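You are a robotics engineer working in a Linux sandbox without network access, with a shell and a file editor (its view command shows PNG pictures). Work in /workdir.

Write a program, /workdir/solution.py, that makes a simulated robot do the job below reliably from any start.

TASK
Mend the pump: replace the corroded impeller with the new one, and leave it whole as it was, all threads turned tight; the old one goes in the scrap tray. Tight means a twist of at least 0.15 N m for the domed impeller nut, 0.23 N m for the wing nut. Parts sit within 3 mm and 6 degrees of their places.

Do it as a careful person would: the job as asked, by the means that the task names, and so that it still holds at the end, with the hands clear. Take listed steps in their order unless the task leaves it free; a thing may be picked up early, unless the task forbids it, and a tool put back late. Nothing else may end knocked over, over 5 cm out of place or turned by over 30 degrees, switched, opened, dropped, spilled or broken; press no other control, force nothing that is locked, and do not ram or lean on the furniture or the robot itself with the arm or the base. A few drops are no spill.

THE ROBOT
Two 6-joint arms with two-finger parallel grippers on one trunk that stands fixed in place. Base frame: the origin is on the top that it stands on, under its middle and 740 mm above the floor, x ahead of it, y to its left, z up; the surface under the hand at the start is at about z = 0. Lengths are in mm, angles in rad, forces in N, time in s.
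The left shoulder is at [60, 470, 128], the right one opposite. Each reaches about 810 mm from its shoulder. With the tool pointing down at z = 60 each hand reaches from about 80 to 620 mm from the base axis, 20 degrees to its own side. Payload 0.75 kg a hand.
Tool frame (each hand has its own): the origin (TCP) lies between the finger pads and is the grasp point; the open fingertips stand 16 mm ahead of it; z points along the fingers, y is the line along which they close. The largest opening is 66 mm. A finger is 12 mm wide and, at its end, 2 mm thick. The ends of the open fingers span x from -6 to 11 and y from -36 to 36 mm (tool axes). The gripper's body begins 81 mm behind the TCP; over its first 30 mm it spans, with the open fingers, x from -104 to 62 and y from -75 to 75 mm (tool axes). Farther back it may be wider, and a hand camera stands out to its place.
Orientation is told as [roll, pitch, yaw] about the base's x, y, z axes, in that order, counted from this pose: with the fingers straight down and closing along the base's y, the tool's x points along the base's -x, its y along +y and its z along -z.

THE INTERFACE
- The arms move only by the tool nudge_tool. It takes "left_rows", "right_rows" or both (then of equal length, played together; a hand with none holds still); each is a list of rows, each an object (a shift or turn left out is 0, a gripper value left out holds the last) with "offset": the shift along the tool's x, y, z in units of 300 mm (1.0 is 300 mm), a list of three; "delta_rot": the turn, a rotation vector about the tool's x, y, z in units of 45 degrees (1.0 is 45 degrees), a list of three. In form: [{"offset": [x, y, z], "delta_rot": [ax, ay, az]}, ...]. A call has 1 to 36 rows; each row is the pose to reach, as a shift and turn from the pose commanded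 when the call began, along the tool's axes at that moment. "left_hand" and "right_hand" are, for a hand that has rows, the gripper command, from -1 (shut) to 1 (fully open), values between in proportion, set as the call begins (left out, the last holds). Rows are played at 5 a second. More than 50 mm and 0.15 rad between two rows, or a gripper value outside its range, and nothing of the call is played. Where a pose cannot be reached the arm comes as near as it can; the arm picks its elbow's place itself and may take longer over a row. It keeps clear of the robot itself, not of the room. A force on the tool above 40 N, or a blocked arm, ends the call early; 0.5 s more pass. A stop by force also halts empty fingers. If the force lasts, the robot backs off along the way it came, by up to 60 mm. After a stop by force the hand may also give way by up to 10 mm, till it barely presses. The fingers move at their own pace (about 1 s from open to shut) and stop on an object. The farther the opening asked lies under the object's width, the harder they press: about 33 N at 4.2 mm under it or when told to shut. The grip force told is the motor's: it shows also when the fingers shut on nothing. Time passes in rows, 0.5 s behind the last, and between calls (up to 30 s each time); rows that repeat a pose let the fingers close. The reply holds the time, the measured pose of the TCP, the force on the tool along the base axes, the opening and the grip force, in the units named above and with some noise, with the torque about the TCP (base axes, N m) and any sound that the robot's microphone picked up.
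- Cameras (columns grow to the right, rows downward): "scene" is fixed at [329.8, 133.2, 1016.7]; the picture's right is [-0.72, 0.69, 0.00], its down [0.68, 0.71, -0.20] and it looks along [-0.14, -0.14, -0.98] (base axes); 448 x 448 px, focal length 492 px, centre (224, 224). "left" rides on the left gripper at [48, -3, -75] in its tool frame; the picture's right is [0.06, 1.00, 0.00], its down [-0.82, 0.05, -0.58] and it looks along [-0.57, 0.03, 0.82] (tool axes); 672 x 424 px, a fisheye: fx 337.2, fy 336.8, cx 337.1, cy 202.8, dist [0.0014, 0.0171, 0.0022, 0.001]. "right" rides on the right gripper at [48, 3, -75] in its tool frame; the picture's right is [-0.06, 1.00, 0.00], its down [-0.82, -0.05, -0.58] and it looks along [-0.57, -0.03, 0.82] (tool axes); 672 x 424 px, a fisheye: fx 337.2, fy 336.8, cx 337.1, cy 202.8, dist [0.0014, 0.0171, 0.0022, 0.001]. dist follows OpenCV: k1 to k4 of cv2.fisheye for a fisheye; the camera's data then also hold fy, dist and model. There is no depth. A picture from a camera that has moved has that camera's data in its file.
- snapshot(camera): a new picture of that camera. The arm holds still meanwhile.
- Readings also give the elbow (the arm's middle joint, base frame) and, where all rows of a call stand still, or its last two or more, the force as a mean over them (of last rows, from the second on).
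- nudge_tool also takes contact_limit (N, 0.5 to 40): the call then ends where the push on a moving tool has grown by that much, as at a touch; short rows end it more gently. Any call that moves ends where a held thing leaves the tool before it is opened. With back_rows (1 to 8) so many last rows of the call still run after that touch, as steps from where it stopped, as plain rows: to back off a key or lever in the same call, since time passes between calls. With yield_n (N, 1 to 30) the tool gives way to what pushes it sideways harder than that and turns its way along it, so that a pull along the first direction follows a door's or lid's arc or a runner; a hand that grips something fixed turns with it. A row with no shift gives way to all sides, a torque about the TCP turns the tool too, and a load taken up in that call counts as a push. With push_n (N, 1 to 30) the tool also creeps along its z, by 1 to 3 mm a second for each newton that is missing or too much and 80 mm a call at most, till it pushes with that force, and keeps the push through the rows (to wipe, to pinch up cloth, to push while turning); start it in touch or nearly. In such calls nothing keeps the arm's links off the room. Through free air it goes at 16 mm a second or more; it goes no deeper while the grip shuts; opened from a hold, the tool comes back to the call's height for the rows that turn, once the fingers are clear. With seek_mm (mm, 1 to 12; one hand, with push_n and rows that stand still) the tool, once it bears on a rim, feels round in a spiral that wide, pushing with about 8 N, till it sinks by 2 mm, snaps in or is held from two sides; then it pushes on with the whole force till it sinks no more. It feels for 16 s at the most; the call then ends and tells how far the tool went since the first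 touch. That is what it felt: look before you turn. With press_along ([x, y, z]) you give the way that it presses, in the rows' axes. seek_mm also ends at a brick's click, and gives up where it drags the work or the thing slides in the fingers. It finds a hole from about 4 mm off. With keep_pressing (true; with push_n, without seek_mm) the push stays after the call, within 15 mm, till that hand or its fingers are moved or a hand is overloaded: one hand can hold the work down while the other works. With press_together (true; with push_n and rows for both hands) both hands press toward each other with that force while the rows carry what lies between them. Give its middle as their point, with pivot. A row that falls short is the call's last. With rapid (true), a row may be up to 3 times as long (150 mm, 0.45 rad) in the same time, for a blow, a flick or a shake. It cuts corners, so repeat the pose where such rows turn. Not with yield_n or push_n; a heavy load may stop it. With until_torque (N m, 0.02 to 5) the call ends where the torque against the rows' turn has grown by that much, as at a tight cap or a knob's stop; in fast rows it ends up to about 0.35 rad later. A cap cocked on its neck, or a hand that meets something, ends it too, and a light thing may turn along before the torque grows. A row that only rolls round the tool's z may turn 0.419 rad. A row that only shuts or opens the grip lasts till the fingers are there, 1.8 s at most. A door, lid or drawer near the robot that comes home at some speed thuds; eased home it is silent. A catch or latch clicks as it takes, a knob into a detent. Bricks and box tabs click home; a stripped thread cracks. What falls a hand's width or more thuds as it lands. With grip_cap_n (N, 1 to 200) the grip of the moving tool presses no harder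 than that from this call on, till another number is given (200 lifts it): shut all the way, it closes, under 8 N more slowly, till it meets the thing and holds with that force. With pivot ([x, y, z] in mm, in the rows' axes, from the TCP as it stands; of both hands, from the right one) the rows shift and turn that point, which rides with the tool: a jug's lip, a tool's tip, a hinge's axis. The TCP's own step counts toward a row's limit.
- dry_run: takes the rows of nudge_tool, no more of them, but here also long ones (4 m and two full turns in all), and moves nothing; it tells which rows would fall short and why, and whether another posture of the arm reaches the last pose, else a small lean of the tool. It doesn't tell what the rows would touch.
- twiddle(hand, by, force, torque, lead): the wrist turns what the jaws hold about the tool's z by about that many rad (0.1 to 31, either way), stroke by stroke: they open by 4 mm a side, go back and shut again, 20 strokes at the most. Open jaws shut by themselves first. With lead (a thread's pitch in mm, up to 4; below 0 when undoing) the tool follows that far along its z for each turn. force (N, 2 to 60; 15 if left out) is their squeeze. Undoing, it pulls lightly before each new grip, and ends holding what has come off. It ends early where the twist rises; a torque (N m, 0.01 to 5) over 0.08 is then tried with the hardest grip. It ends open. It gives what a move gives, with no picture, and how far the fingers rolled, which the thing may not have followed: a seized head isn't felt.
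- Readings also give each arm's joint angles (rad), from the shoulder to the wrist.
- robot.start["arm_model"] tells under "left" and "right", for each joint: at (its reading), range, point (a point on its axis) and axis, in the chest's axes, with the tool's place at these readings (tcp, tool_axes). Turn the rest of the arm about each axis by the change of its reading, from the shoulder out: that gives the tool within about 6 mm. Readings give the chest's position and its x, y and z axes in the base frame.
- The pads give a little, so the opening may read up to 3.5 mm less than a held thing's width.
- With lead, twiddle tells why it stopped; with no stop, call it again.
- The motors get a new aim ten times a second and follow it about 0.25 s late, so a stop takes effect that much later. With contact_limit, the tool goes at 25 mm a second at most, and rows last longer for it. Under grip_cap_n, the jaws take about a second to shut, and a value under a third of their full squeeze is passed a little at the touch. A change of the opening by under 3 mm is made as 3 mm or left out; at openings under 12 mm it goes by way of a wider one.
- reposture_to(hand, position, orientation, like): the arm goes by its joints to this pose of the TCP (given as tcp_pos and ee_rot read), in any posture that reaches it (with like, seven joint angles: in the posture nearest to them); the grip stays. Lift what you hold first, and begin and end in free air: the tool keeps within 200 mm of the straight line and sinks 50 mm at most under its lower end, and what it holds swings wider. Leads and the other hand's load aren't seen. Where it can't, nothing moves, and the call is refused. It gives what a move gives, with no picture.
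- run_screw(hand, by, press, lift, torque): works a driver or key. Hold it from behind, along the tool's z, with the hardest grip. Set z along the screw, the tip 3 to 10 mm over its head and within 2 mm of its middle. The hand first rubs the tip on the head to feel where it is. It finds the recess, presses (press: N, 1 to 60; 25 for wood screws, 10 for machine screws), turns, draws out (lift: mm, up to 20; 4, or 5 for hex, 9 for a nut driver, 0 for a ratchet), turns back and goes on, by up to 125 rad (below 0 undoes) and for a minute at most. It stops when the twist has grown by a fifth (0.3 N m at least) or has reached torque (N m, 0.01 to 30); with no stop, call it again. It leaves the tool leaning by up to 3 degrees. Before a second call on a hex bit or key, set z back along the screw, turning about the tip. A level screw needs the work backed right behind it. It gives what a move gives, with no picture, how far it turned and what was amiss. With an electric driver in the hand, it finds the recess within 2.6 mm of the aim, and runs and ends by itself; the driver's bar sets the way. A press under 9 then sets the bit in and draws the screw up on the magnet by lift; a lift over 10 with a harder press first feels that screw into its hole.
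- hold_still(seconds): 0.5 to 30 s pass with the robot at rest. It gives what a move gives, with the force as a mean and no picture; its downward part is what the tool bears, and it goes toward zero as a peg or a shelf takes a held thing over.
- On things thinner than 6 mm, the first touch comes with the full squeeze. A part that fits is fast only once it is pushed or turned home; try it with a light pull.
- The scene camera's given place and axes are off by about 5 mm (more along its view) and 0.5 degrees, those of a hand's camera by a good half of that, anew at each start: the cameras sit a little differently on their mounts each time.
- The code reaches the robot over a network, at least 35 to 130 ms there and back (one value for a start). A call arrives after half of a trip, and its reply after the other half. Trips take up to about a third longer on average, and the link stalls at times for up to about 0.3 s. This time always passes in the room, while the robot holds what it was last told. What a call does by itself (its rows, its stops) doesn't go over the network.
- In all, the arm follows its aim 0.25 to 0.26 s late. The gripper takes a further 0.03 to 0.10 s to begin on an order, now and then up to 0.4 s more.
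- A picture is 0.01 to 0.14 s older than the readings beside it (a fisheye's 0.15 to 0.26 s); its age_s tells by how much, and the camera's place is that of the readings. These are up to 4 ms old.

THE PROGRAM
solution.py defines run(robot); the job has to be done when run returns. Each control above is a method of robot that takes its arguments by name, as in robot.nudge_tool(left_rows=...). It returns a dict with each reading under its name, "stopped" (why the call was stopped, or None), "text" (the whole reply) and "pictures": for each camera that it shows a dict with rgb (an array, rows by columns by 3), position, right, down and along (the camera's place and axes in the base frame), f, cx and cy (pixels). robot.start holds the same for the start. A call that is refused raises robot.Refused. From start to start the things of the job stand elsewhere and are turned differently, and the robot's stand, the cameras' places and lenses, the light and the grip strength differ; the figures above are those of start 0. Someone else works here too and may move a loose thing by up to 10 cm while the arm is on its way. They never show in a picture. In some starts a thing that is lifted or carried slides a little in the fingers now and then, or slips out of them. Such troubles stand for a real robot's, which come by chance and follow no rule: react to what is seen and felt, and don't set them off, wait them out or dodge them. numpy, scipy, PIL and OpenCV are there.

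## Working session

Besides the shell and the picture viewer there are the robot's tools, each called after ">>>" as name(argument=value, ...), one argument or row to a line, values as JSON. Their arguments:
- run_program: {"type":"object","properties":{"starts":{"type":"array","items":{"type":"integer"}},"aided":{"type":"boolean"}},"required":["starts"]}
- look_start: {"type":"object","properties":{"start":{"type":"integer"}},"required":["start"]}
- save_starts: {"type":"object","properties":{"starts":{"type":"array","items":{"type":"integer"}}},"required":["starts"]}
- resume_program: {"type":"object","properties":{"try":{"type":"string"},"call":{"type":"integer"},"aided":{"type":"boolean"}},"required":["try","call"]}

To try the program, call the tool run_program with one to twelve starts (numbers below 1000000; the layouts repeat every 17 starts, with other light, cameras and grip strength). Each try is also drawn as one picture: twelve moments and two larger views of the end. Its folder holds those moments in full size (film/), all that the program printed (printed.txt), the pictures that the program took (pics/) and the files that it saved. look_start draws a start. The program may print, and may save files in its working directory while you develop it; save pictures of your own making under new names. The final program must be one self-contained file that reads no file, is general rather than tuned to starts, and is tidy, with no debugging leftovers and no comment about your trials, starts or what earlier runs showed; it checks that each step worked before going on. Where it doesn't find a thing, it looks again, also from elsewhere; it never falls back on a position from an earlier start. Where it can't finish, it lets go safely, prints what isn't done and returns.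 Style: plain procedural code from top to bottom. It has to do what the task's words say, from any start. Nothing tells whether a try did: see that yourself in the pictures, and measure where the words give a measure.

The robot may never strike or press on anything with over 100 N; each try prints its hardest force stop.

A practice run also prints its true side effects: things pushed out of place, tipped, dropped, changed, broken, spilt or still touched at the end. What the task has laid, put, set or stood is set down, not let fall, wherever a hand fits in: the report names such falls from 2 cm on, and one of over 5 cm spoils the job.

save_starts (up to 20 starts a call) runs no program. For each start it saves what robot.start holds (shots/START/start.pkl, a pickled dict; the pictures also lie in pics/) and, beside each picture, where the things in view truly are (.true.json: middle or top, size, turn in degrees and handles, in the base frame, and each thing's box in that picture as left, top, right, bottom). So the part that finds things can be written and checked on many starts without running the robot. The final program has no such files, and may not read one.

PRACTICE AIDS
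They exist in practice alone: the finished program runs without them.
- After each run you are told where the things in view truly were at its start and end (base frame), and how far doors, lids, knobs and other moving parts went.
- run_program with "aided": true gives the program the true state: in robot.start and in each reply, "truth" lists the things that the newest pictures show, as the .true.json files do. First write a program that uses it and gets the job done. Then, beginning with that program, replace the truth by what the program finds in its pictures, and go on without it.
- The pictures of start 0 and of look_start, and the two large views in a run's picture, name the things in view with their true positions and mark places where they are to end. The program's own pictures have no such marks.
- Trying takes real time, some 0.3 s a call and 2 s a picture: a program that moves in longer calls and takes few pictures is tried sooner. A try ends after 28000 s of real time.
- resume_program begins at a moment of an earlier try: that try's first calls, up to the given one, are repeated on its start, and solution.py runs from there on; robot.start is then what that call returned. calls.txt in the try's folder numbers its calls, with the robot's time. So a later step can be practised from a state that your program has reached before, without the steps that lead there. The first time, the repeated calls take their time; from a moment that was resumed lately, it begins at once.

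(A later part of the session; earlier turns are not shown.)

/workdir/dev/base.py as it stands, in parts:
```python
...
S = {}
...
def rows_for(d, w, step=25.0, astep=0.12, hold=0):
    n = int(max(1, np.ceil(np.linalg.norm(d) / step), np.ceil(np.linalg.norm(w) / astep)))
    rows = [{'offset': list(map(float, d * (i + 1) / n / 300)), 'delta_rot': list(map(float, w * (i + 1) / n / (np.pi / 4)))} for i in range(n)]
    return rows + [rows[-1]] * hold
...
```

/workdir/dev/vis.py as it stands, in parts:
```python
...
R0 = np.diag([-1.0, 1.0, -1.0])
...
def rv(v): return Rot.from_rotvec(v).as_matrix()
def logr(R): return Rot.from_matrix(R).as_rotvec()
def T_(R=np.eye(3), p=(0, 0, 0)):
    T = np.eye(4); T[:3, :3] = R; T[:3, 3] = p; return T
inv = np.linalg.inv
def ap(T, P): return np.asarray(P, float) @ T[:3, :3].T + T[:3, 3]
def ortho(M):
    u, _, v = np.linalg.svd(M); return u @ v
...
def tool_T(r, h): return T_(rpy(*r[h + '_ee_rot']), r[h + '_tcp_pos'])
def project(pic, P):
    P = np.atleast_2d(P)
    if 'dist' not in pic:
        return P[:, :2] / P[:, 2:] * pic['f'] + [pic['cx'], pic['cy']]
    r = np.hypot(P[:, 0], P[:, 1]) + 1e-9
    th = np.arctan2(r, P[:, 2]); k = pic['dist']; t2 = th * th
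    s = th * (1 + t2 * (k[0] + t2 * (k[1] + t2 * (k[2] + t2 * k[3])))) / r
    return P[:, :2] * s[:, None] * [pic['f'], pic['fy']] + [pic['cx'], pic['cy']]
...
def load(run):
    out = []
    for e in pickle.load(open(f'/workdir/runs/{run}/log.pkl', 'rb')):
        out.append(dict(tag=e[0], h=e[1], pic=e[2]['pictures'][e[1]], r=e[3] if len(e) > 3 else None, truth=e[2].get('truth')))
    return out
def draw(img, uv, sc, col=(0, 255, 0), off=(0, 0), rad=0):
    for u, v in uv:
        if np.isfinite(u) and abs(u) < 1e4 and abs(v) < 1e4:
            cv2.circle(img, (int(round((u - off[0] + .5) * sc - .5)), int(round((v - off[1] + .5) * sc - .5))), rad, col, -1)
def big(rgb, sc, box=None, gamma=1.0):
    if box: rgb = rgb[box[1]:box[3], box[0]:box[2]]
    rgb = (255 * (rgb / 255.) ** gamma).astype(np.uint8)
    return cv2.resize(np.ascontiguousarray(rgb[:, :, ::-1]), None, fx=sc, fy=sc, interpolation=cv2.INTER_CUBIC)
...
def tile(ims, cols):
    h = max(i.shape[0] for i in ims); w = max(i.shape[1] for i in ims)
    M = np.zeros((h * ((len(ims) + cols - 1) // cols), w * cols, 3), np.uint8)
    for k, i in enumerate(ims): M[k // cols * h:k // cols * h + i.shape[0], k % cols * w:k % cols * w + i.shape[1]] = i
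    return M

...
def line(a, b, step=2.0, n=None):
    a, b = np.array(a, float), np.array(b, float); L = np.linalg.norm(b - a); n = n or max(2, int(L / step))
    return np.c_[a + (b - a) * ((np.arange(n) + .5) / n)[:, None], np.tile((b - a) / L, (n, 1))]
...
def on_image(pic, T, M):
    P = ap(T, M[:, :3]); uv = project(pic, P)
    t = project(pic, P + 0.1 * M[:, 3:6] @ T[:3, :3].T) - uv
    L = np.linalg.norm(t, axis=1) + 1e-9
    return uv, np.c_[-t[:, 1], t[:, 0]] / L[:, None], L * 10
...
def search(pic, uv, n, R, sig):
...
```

View /workdir/pics/a.png

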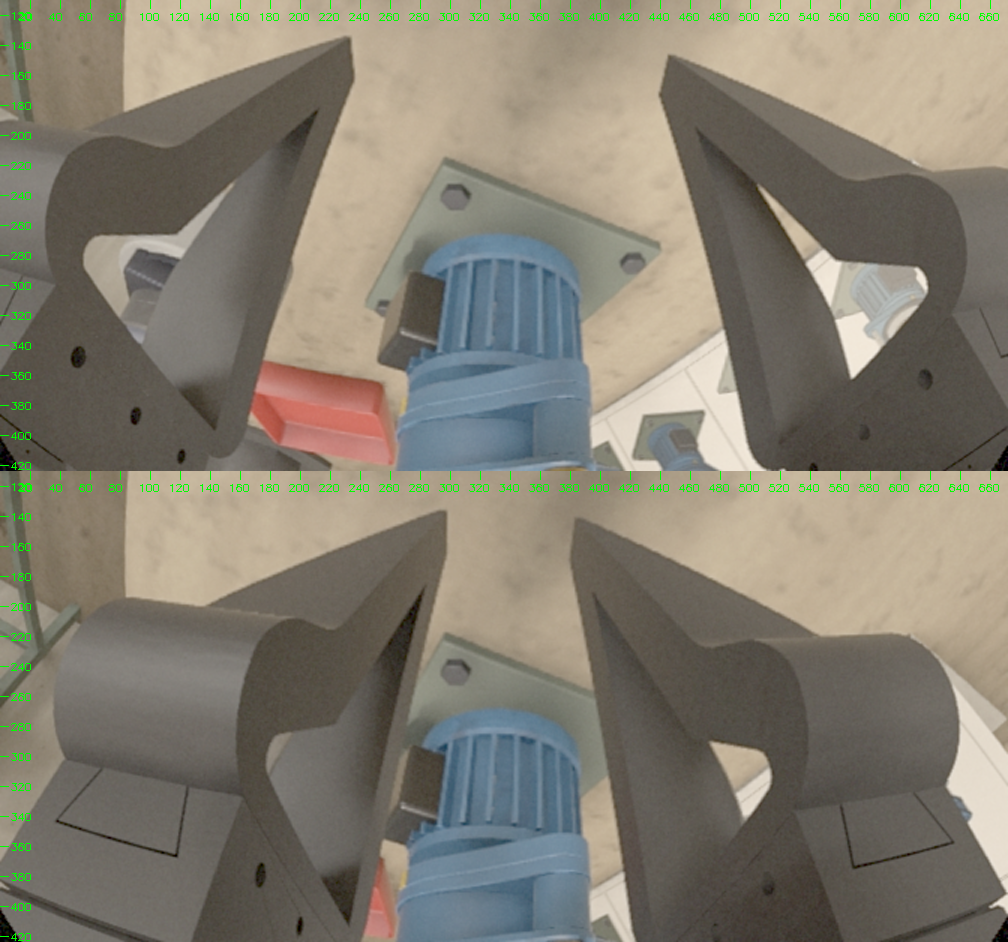

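```bash
cd /workdir && cat > dev/fing2.py <<'E'
import sys; sys.path.insert(0,'/workdir/dev')
from vis import *
np.set_printoptions(precision=2,suppress=True,linewidth=150)
L=load('004_start6'); L=L[30:37]
M6=pickle.load(open('/tmp/M6.pkl','rb'))
from scipy.optimize import least_squares
pic=L[0]['pic']
def tri(obs):
    def res(p):
        return np.ravel([project(pic,ap(inv(M6),[p[0],s*(w/2+p[1]),p[2]]))[0]-[u,v] for w,s,u,v in obs])
    r=least_squares(res,[0,0,0.]); return r.x, np.abs(r.fun).max()
print('hole screw',tri([(65.9,-1,52,347),(65.9,1,617,363),(25.9,-1,173,378),(25.9,1,512,387)]))
print('knee',tri([(65.9,-1,117,266),(65.9,1,557,283),(25.9,-1,222,279),(25.9,1,463,289)]))
print('hole low',tri([(65.9,-1,143,396),(25.9,-1,232,415)]))
G=dict(ax=8.3,bx=-1.3,ty=0.2,tz=16.3,cx=-11.,cy=0.,dx=22.,dy=20.,ex=8.5,ey=1.5,mx=0,my=0,mz=0,rx=0,ry=0,rz=0)
def model(G,w):
    out=[]
    for s in (-1,1):
        f=lambda x,dy,z:[x,s*(w/2+dy),z]
        out+=[line(f(G['ax'],G['ty'],G['tz']),f(G['bx'],G['ty'],G['tz']),n=14)[1:-1],line(f(G['bx'],G['ty'],G['tz']),f(G['cx'],G['cy'],-35),n=40),line(f(G['ex'],G['ey'],G['tz']),f(G['dx'],G['dy'],-20),n=30)]
    M=np.vstack(out); T=inv(T_(rv(np.array([G['rx'],G['ry'],G['rz']])/100),[G['mx'],G['my'],G['mz']])@M6)
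    return np.c_[ap(T,M[:,:3]),M[:,3:]@T[:3,:3].T]
# seed the long edges from picked pixels
def seed(keys,pts,sl):
    def res(x):
        g=dict(G,**dict(zip(keys,x))); r=[]
        for w,s,u,v in pts:
            M=model(g,w); M=M[:82] if s<0 else M[82:]; uv=project(pic,M[sl,:3]); d=np.linalg.norm(uv-[u,v],axis=1); j=min(d.argmin(),len(uv)-2)
            t=uv[j+1]-uv[j]; t/=np.linalg.norm(t); q=np.array([u,v])-uv[j]; r.append(t[0]*q[1]-t[1]*q[0])
        return r
    s=least_squares(res,[G[k] for k in keys]); G.update(zip(keys,s.x)); print(s.x,s.fun)
seed(['cx','cy'],[(65.9,-1,183,300),(65.9,1,473,300),(25.9,-1,268,300),(25.9,1,405,300)],slice(12,52))
seed(['dx','dy'],[(65.9,-1,100,181),(65.9,1,580,197),(25.9,-1,170,186),(25.9,1,500,198)],slice(52,82))
keys=[k for k in G if k not in ('mx','tz')]
for sig in (4,3,2,1.5,1,1,1,1):
    A=np.zeros((len(keys),)*2);b=np.zeros(len(keys));st=[]
    for e in L:
        w_=e['r']['left_width']; M=model(G,w_); uv,n,_=on_image(e['pic'],np.eye(4),M); off,w=search(e['pic'],uv,n,int(2.5*sig+1),sig)
        J=np.array([((project(pic,model(dict(G,**{k:G[k]+1e-2}),w_)[:,:3])-uv)*n).sum(1)/1e-2 for k in keys]).T
        ww=w/(1+(off/(.6*sig))**2); A+=J.T@(J*ww[:,None]); b+=J.T@(ww*off); st.append(np.sqrt(np.sum(ww*off**2)/ww.sum()))
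    pr=np.array([.4 if k[0]=='r' else 3 for k in keys]); b-=np.array([G[k] if k[0] in 'rm' else 0 for k in keys])/pr**2
    x=np.linalg.solve(A+np.diag(1/pr**2),b)
    for k,d in zip(keys,x): G[k]+=d
print({k:round(float(v),2) for k,v in G.items()},np.array(st))
b=(60,110,620,424);ims=[]
for i in (2,5):
    im=big(L[i]['pic']['rgb'],1.8,b,.45); draw(im,project(pic,model(G,L[i]['r']['left_width'])[:,:3]),1.8,off=b[:2]); ims.append(im)
cv2.imwrite('/workdir/pics/a.png',tile(ims,1))
E
python3 dev/fing2.py
```

```text
hole screw (array([ 11.6 ,   8.51, -61.99]), np.float64(3.231853492500136))
knee (array([  9.72,   6.82, -42.92]), np.float64(2.3069591833449294))
hole low (array([-17.33,   7.74, -55.75]), np.float64(1.1506132379597034))
[-18.9    5.15] [ 5.47  4.48 -1.17  0.47]
[17.29 12.67] [-3.46 -4.17  1.88  2.66]
{'ax': 8.29, 'bx': -1.23, 'ty': -0.01, 'tz': 16.3, 'cx': -19.67, 'cy': 5.12, 'dx': 15.77, 'dy': 17.99, 'ex': 8.51, 'ey': 2.03, 'mx': 0.0, 'my': 0.36, 'mz': 0.6, 'rx': -0.26, 'ry': -0.01, 'rz': -0.21} [0.1  0.08 0.15 0.1  0.13 0.17 0.18]
```

View /workdir/pics/a.png

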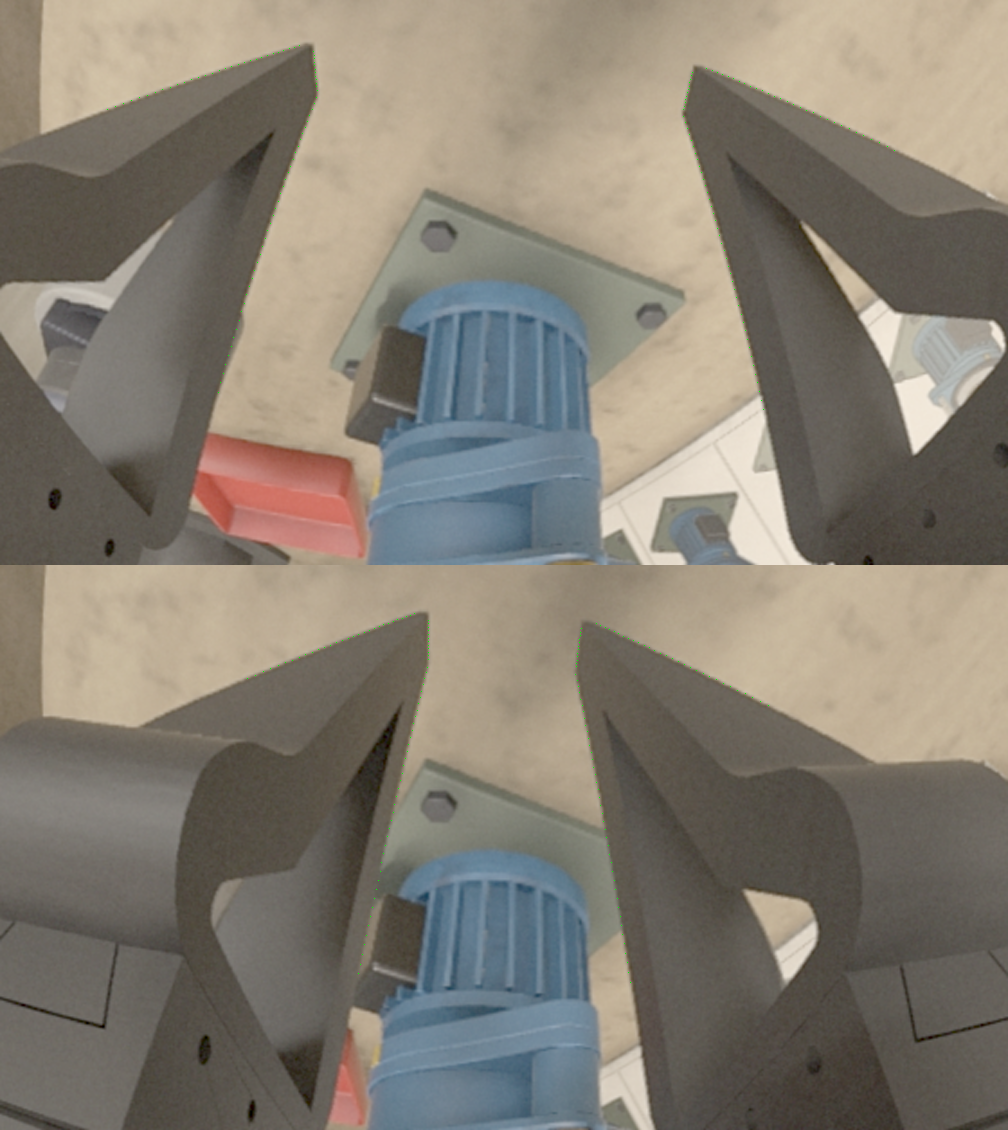

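```bash
cd /workdir
cat > dev/e4.py <<'E'
def run(robot):
    S['r'] = robot.start
    h = 'left'; rec = [(np.zeros(3), np.zeros(3), robot.start)]
    def go(d, w=(0, 0, 0), hold=0):
        d = np.array(d, float); w = np.array(w, float)
        r = robot.nudge_tool(left_rows=rows_for(d, w, 25, .12, hold)); r.pop('pictures', None); rec.append((d, w, r))
    go([100, -50, 90]); go([0, 0, 0]); go([0, 0, 0], hold=6)
    for ax in range(3):
        e = np.eye(3)[ax]
        for s in (1, 1, 1, 1, 1, 1, 2, 2, -1, -1, -1, -1, -1, -1, -1, -1, -2, -2, -2, -2, -2, 10):
            go(e * s)
    rng = np.random.default_rng(0)
    for k in range(40):
        go(rng.normal(size=3) * rng.choice([1, 3, 8]) * [1, 1, .5], rng.normal(size=3) * rng.choice([.003, .01, .03]))
    for k in range(3): go([0, 0, 0], hold=5)
    pickle.dump(rec, open('rec.pkl', 'wb'))
E
cat dev/base.py dev/e4.py > solution.py
```

```text
(no output)
```

>>> run_program(
  starts=[6],
)

```text
start 6: the program ran to its end; ended at 92 s after 112 calls; force stops 0; side effects: none; picture: runs/005_start6/film.png
truly, at the start (base frame, mm): new impeller middle [174.0, -48.0, 10.0], turned 167.0 degrees; blue pump casing middle [172.0, 70.0, 125.0], turned -90.0 degrees; domed impeller nut middle [160.0, 70.0, 136.0], turned -90.0 degrees; wing nut middle [160.0, 128.0, 138.0], turned -90.0 degrees; wing nut middle [160.0, 12.0, 138.0], turned -90.0 degrees; scrap top [111.0, -201.0, 4.0], turned -68.0 degrees; pump leaflet middle [416.0, 44.0, 133.0], turned -89.0 degrees; twenty tooth gear middle [400.0, 350.0, 10.0], turned -82.0 degrees; scrap tray middle [111.0, -201.0, 16.0], turned -68.0 degrees
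truly, at the end (base frame, mm): new impeller middle [174.0, -48.0, 10.0], turned 167.0 degrees; blue pump casing middle [172.0, 70.0, 125.0], turned -90.0 degrees; domed impeller nut middle [160.0, 70.0, 136.0], turned -90.0 degrees; wing nut middle [160.0, 128.0, 138.0], turned -90.0 degrees; wing nut middle [160.0, 12.0, 138.0], turned -90.0 degrees; scrap top [111.0, -201.0, 4.0], turned -68.0 degrees; pump leaflet middle [416.0, 44.0, 133.0], turned -89.0 degrees; twenty tooth gear middle [400.0, 350.0, 10.0], turned -82.0 degrees; scrap tray middle [111.0, -201.0, 16.0], turned -68.0 degrees
```

```bash
cd /workdir; cat >> dev/vis.py <<'E'

def fk(am, q, jac=False):
    T = T_(p=[0, 0, 128]); ax = []
    for a, p, q0, qq in zip(am['axis'], am['point'], am['at'], q):
        if np.any(a):
            a = np.array(a) / np.linalg.norm(a); ax.append((T[:3, :3] @ a, ap(T, p))); R = rv(a * (qq - q0)); T = T @ T_(R, p - R @ np.array(p))
    T = T @ T_(ortho(np.array(am['tool_axes']).T), am['tcp'])
    if jac: return T, np.array([np.r_[np.cross(a, T[:3, 3] - p), a] for a, p in ax]).T
    return T
def ik(am, q, G):
    q = np.array(q, float)
    for _ in range(30):
        T, J = fk(am, q, True); e = np.r_[G[:3, 3] - T[:3, 3], logr(G[:3, :3] @ T[:3, :3].T)]
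        d = np.linalg.solve(J, e); d *= min(1, .3 / (abs(d).max() + 1e-12)); q[[0, 1, 3, 4, 5, 6]] += d
        if abs(d).max() < 1e-6: break
    return q
E
cat > /tmp/a.py <<'E'
import sys,glob; sys.path.insert(0,'/workdir/dev')
from vis import *
np.set_printoptions(precision=1,suppress=True,linewidth=170)
rec=pickle.load(open(sorted(glob.glob('/workdir/runs/*/rec.pkl'))[-1],'rb'))
st=rec[0][2]; am=st['arm_model']['left']
C=tool_T(st,'left'); C=T_(R0,[C[0,3],C[1,3],300]); q=np.array(am['at']); J6=[0,1,3,4,5,6]
for k,(d,w,r) in enumerate(rec):
    C=C@T_(rv(w),d); qc=ik(am,q,C); T=tool_T(r,'left'); qm=np.array(r['left_joint angles'])
    if k<50 or k%4==0 or k>106: print(k,d,'err',T[:3,3]-C[:3,3],'q-qc',((qm-qc)*1000)[J6],'dq',((qm-q)*1000)[J6], r['left_wrist_force'])
    q=qm
E
python3 /tmp/a.py
```

```text
0 [0. 0. 0.] err [ 0.   0.  -3.1] q-qc [-1.  12.  -5.6 -0.6 14.4 -3.6] dq [-1.1 -0.5  0.3 -0.5 -0.3 -0.4] [-0.3, -0.7, 0.4]
1 [100. -50.  90.] err [-0.4  0.2 -3.2] q-qc [ 0.7 13.8 -6.7 -0.7 15.8 -5.6] dq [ 290.  -73.  401.    0. -326.  286.] [0.4, -2.4, 0.3]
2 [0. 0. 0.] err [-0.4  0.2 -3.4] q-qc [ 0.7 13.8 -6.7 -0.7 13.8 -3.6] dq [ 0.  0.  0.  0. -2.  2.] [0.7, -2.7, 0.0]
3 [0. 0. 0.] err [-0.6  0.3 -3.5] q-qc [ 2.7 13.8 -4.7 -0.7 13.8 -3.6] dq [2. 0. 2. 0. 0. 0.] [0.7, -1.8, 1.1]
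4 [1. 0. 0.] err [ 0.3  0.6 -4.2] q-qc [ 0.3 15.1 -4.4 -0.7 12.2 -4. ] dq [ 0.  0.  2.  0. -2.  2.] [0.9, -1.8, 0.9]
5 [1. 0. 0.] err [ 1.2  0.7 -4.3] q-qc [-2.1 16.4 -6.  -0.7 12.6 -6.4] dq [0. 0. 0. 0. 0. 0.] [-0.3, -1.1, 0.1]
6 [1. 0. 0.] err [ 1.5  0.6 -4.2] q-qc [-2.5 17.8 -6.7 -0.7 12.9 -5.8] dq [2. 0. 1. 0. 0. 3.] [1.8, -2.0, 1.3]
7 [1. 0. 0.] err [ 1.4  0.5 -4.8] q-qc [-3.9 17.1 -6.4 -2.7 13.3 -6.2] dq [ 1. -2.  2. -2.  0.  2.] [0.8, -1.5, 0.3]
8 [1. 0. 0.] err [ 1.8  0.4 -4.7] q-qc [-4.3 18.4 -8.  -2.7 13.6 -6.7] dq [2. 0. 0. 0. 0. 2.] [0.9, -1.7, 1.2]
9 [1. 0. 0.] err [ 1.7  0.3 -5.6] q-qc [-2.7 19.6 -5.6 -2.7 12.  -6.1] dq [ 4.  0.  4.  0. -2.  3.] [1.3, -2.6, 1.2]
10 [2. 0. 0.] err [ 1.4  0.5 -5.5] q-qc [-2.6 18.2 -3.9 -2.7 11.7 -6. ] dq [ 5. -4.  5.  0. -1.  5.] [1.7, -2.4, 0.5]
11 [2. 0. 0.] err [ 2.2  0.6 -5.6] q-qc [-5.5 19.7 -5.1 -2.7 12.4 -8.8] dq [ 2. -1.  2.  0.  0.  2.] [1.5, -2.6, 0.9]
12 [-1. -0. -0.] err [ 0.6  0.9 -5.8] q-qc [-2.1 16.5 -2.5 -2.7 12.  -4.4] dq [ 1. -2.  1.  0.  0.  2.] [0.3, -3.0, 1.5]
13 [-1. -0. -0.] err [-0.4  1.  -5.8] q-qc [ 0.4 15.2 -0.9 -0.7 11.7 -2. ] dq [0. 0. 0. 2. 0. 0.] [0.5, -1.5, 0.2]
14 [-1. -0. -0.] err [-1.5  1.  -5.8] q-qc [ 2.8 13.9  0.7 -0.7 11.3  0.5] dq [0. 0. 0. 0. 0. 0.] [0.8, -0.6, 0.7]
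15 [-1. -0. -0.] err [-2.3  1.  -5.8] q-qc [ 5.3 12.6  2.4 -0.7 11.   2.9] dq [0. 0. 0. 0. 0. 0.] [0.4, -0.3, 0.1]
16 [-1. -0. -0.] err [-3.3  1.1 -5.7] q-qc [ 7.7 11.4  4.  -0.7 10.6  5.3] dq [0. 0. 0. 0. 0. 0.] [0.4, 0.2, -0.1]
17 [-1. -0. -0.] err [-3.1  1.6 -5.5] q-qc [ 7.1 10.1  5.6 -0.7 10.3  3.8] dq [-3.  0.  0.  0.  0. -4.] [-0.3, -0.4, -0.1]
18 [-1. -0. -0.] err [-3.2  1.9 -5.5] q-qc [ 5.5  8.8  7.3 -0.7 10.9  3.2] dq [-4.  0.  0.  0.  1. -3.] [0.0, 1.0, -1.1]
19 [-1. -0. -0.] err [-3.3  2.5 -5.2] q-qc [ 6.9  7.4  9.  -0.7 10.6  3.6] dq [-1.  0.  0.  0.  0. -2.] [-0.6, 1.5, 0.3]
20 [-2. -0. -0.] err [-4.   3.  -5.2] q-qc [ 7.7  4.8 11.3 -0.7  9.8  5.4] dq [-4.  0. -1.  0.  0. -3.] [-0.3, 0.8, -0.6]
21 [-2. -0. -0.] err [-3.9  3.7 -5.1] q-qc [ 5.5  2.1 14.8 -0.7  9.1  3.2] dq [-7.  0.  0.  0.  0. -7.] [-1.1, 1.0, -1.4]
22 [-2. -0. -0.] err [-4.   4.4 -4.9] q-qc [ 5.3 -0.6 18.2 -0.7  8.3  1.9] dq [-5.  0.  0.  0.  0. -6.] [-0.7, 1.9, 0.3]
23 [-2. -0. -0.] err [-4.2  3.9 -3.6] q-qc [ 6.  -1.3 15.7 -0.7  9.6  3.7] dq [-4.  2. -6.  0.  2. -3.] [-0.4, 1.4, -0.5]
24 [-2. -0. -0.] err [-4.   4.8 -3.1] q-qc [ 5.8 -4.1 18.3 -0.7 10.8  3.4] dq [-5.  0. -1.  0.  2. -5.] [-1.5, 2.1, -0.7]
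25 [10.  0.  0.] err [ 1.2  2.4 -3.5] q-qc [ -4.1   7.4   1.   -0.7  10.6 -10.4] dq [14. -2.  0.  0. -4. 10.] [1.8, -0.8, 0.8]
26 [0. 1. 0.] err [ 1.   1.5 -3.6] q-qc [-3.  10.5 -2.  -0.7 11.4 -9.4] dq [0. 0. 1. 0. 0. 0.] [2.1, -2.0, 1.2]
27 [0. 1. 0.] err [ 1.   0.5 -3.7] q-qc [-2.  13.6 -5.9 -0.7 12.3 -8.4] dq [0. 0. 0. 0. 0. 0.] [1.4, -1.6, 0.1]
28 [0. 1. 0.] err [ 0.3  0.8 -5.6] q-qc [-1.  16.7 -2.8 -0.7 12.1 -7.3] dq [ 0.  0.  7.  0. -1.  0.] [1.3, -2.7, 0.9]
29 [0. 1. 0.] err [ 0.2  0.  -6.1] q-qc [ 0.1 19.8 -4.7 -0.7 10.9 -6.3] dq [ 0.  0.  2.  0. -2.  0.] [2.0, -2.6, 1.2]
30 [0. 1. 0.] err [ 0.1 -0.3 -6. ] q-qc [ 1.1 18.8 -4.5 -0.7 11.7 -5.2] dq [ 0. -4.  4.  0.  0.  0.] [0.4, -2.6, 1.4]
31 [0. 1. 0.] err [-0.1 -0.9 -5.6] q-qc [ 2.2 20.9 -7.4 -0.7 12.5 -4.2] dq [ 0. -1.  1.  0.  0.  0.] [1.1, -2.3, 0.2]
32 [0. 2. 0.] err [-1.3 -1.1 -5. ] q-qc [ 4.3 20.  -8.  -0.7 14.  -2. ] dq [ 0. -7.  7.  0.  0.  0.] [0.2, -2.8, 0.4]
33 [0. 2. 0.] err [-1.7 -1.  -4.9] q-qc [ 6.4 19.1 -4.6 -0.7 13.5  0.1] dq [ 0. -7. 11.  0. -2.  0.] [0.6, -2.2, 0.2]
34 [-0. -1. -0.] err [-1.8  0.2 -4.7] q-qc [ 5.4 14.1 -0.9 -0.7 12.8 -1. ] dq [ 0. -2.  0.  0.  0.  0.] [0.6, -1.8, 0.1]
35 [-0. -1. -0.] err [-1.8  1.3 -4.7] q-qc [ 4.3 11.   3.  -0.7 12.  -2. ] dq [0. 0. 0. 0. 0. 0.] [0.2, -0.4, 0.6]
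36 [-0. -1. -0.] err [-1.8  2.3 -4.6] q-qc [ 3.2  8.   6.8 -0.7 11.2 -3.1] dq [0. 0. 0. 0. 0. 0.] [-0.6, 0.5, 0.2]
37 [-0. -1. -0.] err [-1.8  3.3 -4.4] q-qc [ 2.2  4.9  8.6 -0.7 10.5 -4.2] dq [ 0.  0. -2.  0.  0.  0.] [-1.6, 1.2, -1.2]
38 [-0. -1. -0.] err [-1.6  3.8 -3. ] q-qc [ 1.1  1.8  9.5 -0.7 11.7 -5.2] dq [ 0.  0. -3.  0.  2.  0.] [-1.2, 2.9, -1.2]
39 [-0. -1. -0.] err [-1.4  4.5 -2.4] q-qc [ 0.1 -1.2  9.3 -0.7 12.9 -6.3] dq [ 0.  0. -4.  0.  2.  0.] [0.2, 2.1, -1.2]
40 [-0. -1. -0.] err [-1.4  5.4 -2.3] q-qc [-1.  -4.3 13.2 -0.7 12.1 -7.3] dq [0. 0. 0. 0. 0. 0.] [-0.9, 2.8, -1.6]
41 [-0. -1. -0.] err [-1.3  5.8 -2.5] q-qc [-2.  -4.4 15.1 -0.7 11.3 -8.4] dq [ 0.  3. -2.  0.  0.  0.] [-0.4, 1.6, -1.0]
42 [-0. -2. -0.] err [-0.5  6.1 -2.9] q-qc [-4.1 -4.6 16.  -0.7 10.6 -8.4] dq [ 0.  6. -7.  0.  1.  2.] [-0.7, 1.8, -0.5]
43 [-0. -2. -0.] err [-0.1  6.3 -2.9] q-qc [ -6.1  -3.7  15.9  -0.7  10.9 -10.5] dq [ 0.  7. -8.  0.  2.  0.] [0.2, 1.9, -1.5]
44 [-0. -2. -0.] err [ 0.3  5.6 -2.5] q-qc [-6.1 -1.9 10.8 -0.7 13.1 -9.5] dq [  2.   8. -13.   0.   4.   3.] [-1.1, 1.8, -1.3]
45 [-0. -2. -0.] err [-0.6  5.9 -2.9] q-qc [-5.1 -4.1 13.8 -0.7 11.3 -7.5] dq [ 3.  4. -5.  0.  0.  4.] [-0.7, 2.1, -0.9]
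46 [-0. -2. -0.] err [ 0.1  5.6 -3.4] q-qc [-5.1 -2.4 12.9 -0.7  9.5 -9.5] dq [ 2.  8. -9.  0.  0.  0.] [-0.9, 2.3, -0.4]
47 [ 0. 10.  0.] err [-1.4 -0.5 -5.7] q-qc [ 5.  18.6 -5.9 -0.7 12.3  2.6] dq [  0. -10.  21.   0.  -6.   2.] [0.9, -3.0, -0.4]
48 [0. 0. 1.] err [-1.5 -0.4 -5.4] q-qc [ 5.  18.5 -5.  -0.7 12.5  2.6] dq [ 0.  0.  4.  0. -3.  0.] [0.5, -2.3, 0.4]
49 [0. 0. 1.] err [-1.6  0.  -5.1] q-qc [ 5.  16.3 -5.1 -0.7 13.8  0.7] dq [ 0. -2.  3.  0. -2. -2.] [0.4, -2.3, 0.6]
52 [0. 0. 1.] err [-1.6 -0.1 -4.9] q-qc [ 3.  15.7 -3.4 -0.7 11.7  0.7] dq [ 0.  0.  4.  0. -3.  0.] [0.2, -2.1, 1.1]
56 [-0. -0. -1.] err [-1.5  0.  -4.7] q-qc [ 3.  13.8 -1.7 -0.7 10.8  0.7] dq [ 0. -1.  2.  0.  0.  0.] [1.0, -2.3, 0.1]
60 [-0. -0. -1.] err [-2.1  1.8 -8.5] q-qc [ 3.  14.7 10.6 -0.7  6.7  0.7] dq [0. 0. 0. 0. 0. 0.] [0.3, -0.7, 0.0]
64 [-0. -0. -2.] err [-2.7  3.2 -9.7] q-qc [ 3.  15.6 15.1 -0.7  9.3  0.6] dq [ 0.  0. -7.  0.  7.  0.] [-0.4, 0.2, -1.1]
68 [-0. -0. -2.] err [-2.4  2.5 -9.4] q-qc [ 3.  14.5 12.7 -0.7  8.8  0.6] dq [ 0.  0. -6.  0.  7.  0.] [0.6, 0.9, -1.3]
72 [-1.2 -0.7 -0.3] err [-2.1  1.6 -6.6] q-qc [ 4.1 16.5  1.6 -1.8 14.8 -0.4] dq [2. 0. 0. 4. 2. 4.] [0.9, -1.6, 0.1]
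76 [1.3 0.8 0.1] err [-2.  -0.1 -4.7] q-qc [ 7.1 14.6 -3.6 -4.7 14.3  7.4] dq [-28. -15.  16.  68. -20. -99.] [0.6, -1.8, 0.8]
80 [0.2 2.1 1.5] err [-2.3 -0.4 -3.2] q-qc [  4.8  18.  -11.3   6.   22.6 -14.4] dq [  0. -43.  56.  -3. -72.   9.] [0.3, -2.2, 1.1]
84 [-1.3 -1.4  0.3] err [-0.6  4.6 -4.1] q-qc [-3.5  3.3  5.1  2.  18.3 -9.9] dq [ 21.  -2.   0. -32.  -5.   3.] [-0.3, 1.2, -0.2]
88 [-11.4   2.1  -2.3] err [-3.4  5.1 -2.1] q-qc [ 3.3 -4.2  8.9  3.5 17.2  0.1] dq [-20.  10. -28.   0.  45. -29.] [0.3, 1.0, -1.5]
92 [-0.  -4.5  0.5] err [-0.2  4.7 -2.1] q-qc [ -7.1   0.7   5.1   7.1  16.  -11.6] dq [ 23.   0.   2. -31.  -2.  26.] [0.2, -0.4, -0.8]
96 [ 1.8 -0.6 -0.7] err [-0.9  5.1 -3.8] q-qc [ 0.7 -2.3 12.9 -4.7  9.3  2.8] dq [ 2.  3. -8.  9.  7.  0.] [-0.5, 1.3, 0.0]
100 [ 0.4  6.9 -1.2] err [-1.2 -1.  -3.3] q-qc [ 5.4 14.7 -7.3 -2.1 13.5  6.1] dq [  0. -12.  10.   6.   8.   0.] [0.1, -1.7, 1.5]
104 [-24.9  -9.1   5.2] err [-4.7  5.2 -3.5] q-qc [ 6.9 -6.1 16.7  0.  13.1  5.5] dq [-47.  39. -42.  -4.  -8. -55.] [-0.9, 1.4, -0.6]
107 [ 7.  -2.1 -0.7] err [-0.5  6.7 -2.6] q-qc [ -7.8  -8.1  16.5   6.9  10.7 -14.5] dq [18.  0. -1.  0.  7. 19.] [-0.5, 1.8, 0.2]
108 [-0.6 -0.2 -0.7] err [-1.3  0.2 -4.3] q-qc [  4.3  20.3 -11.   -2.2  23.5  -2. ] dq [-20. -15.  21.  50. -67.  -9.] [0.5, -1.5, 0.4]
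109 [-4.  -2.9 -0. ] err [-1.2  4.7 -3.6] q-qc [-3.2  0.1 10.2  5.1 11.   4.2] dq [  9.  -2.   0. -40.   2.  -8.] [0.3, 1.6, -0.3]
110 [0. 0. 0.] err [-0.9  4.9 -3.3] q-qc [-3.2  0.1 10.2  3.1 13.   4.2] dq [ 0.  0.  0. -2.  2.  0.] [-0.2, 1.0, -0.4]
111 [0. 0. 0.] err [-0.9  4.7 -3.1] q-qc [-3.2  0.1  8.2  3.1 13.   4.2] dq [ 0.  0. -2.  0.  0.  0.] [0.4, 0.9, -1.2]
112 [0. 0. 0.] err [-1.   4.6 -2.9] q-qc [-1.2  0.1  8.2  2.1 13.   4.2] dq [ 2.  0.  0. -1.  0.  0.] [0.5, 1.4, -1.0]
```

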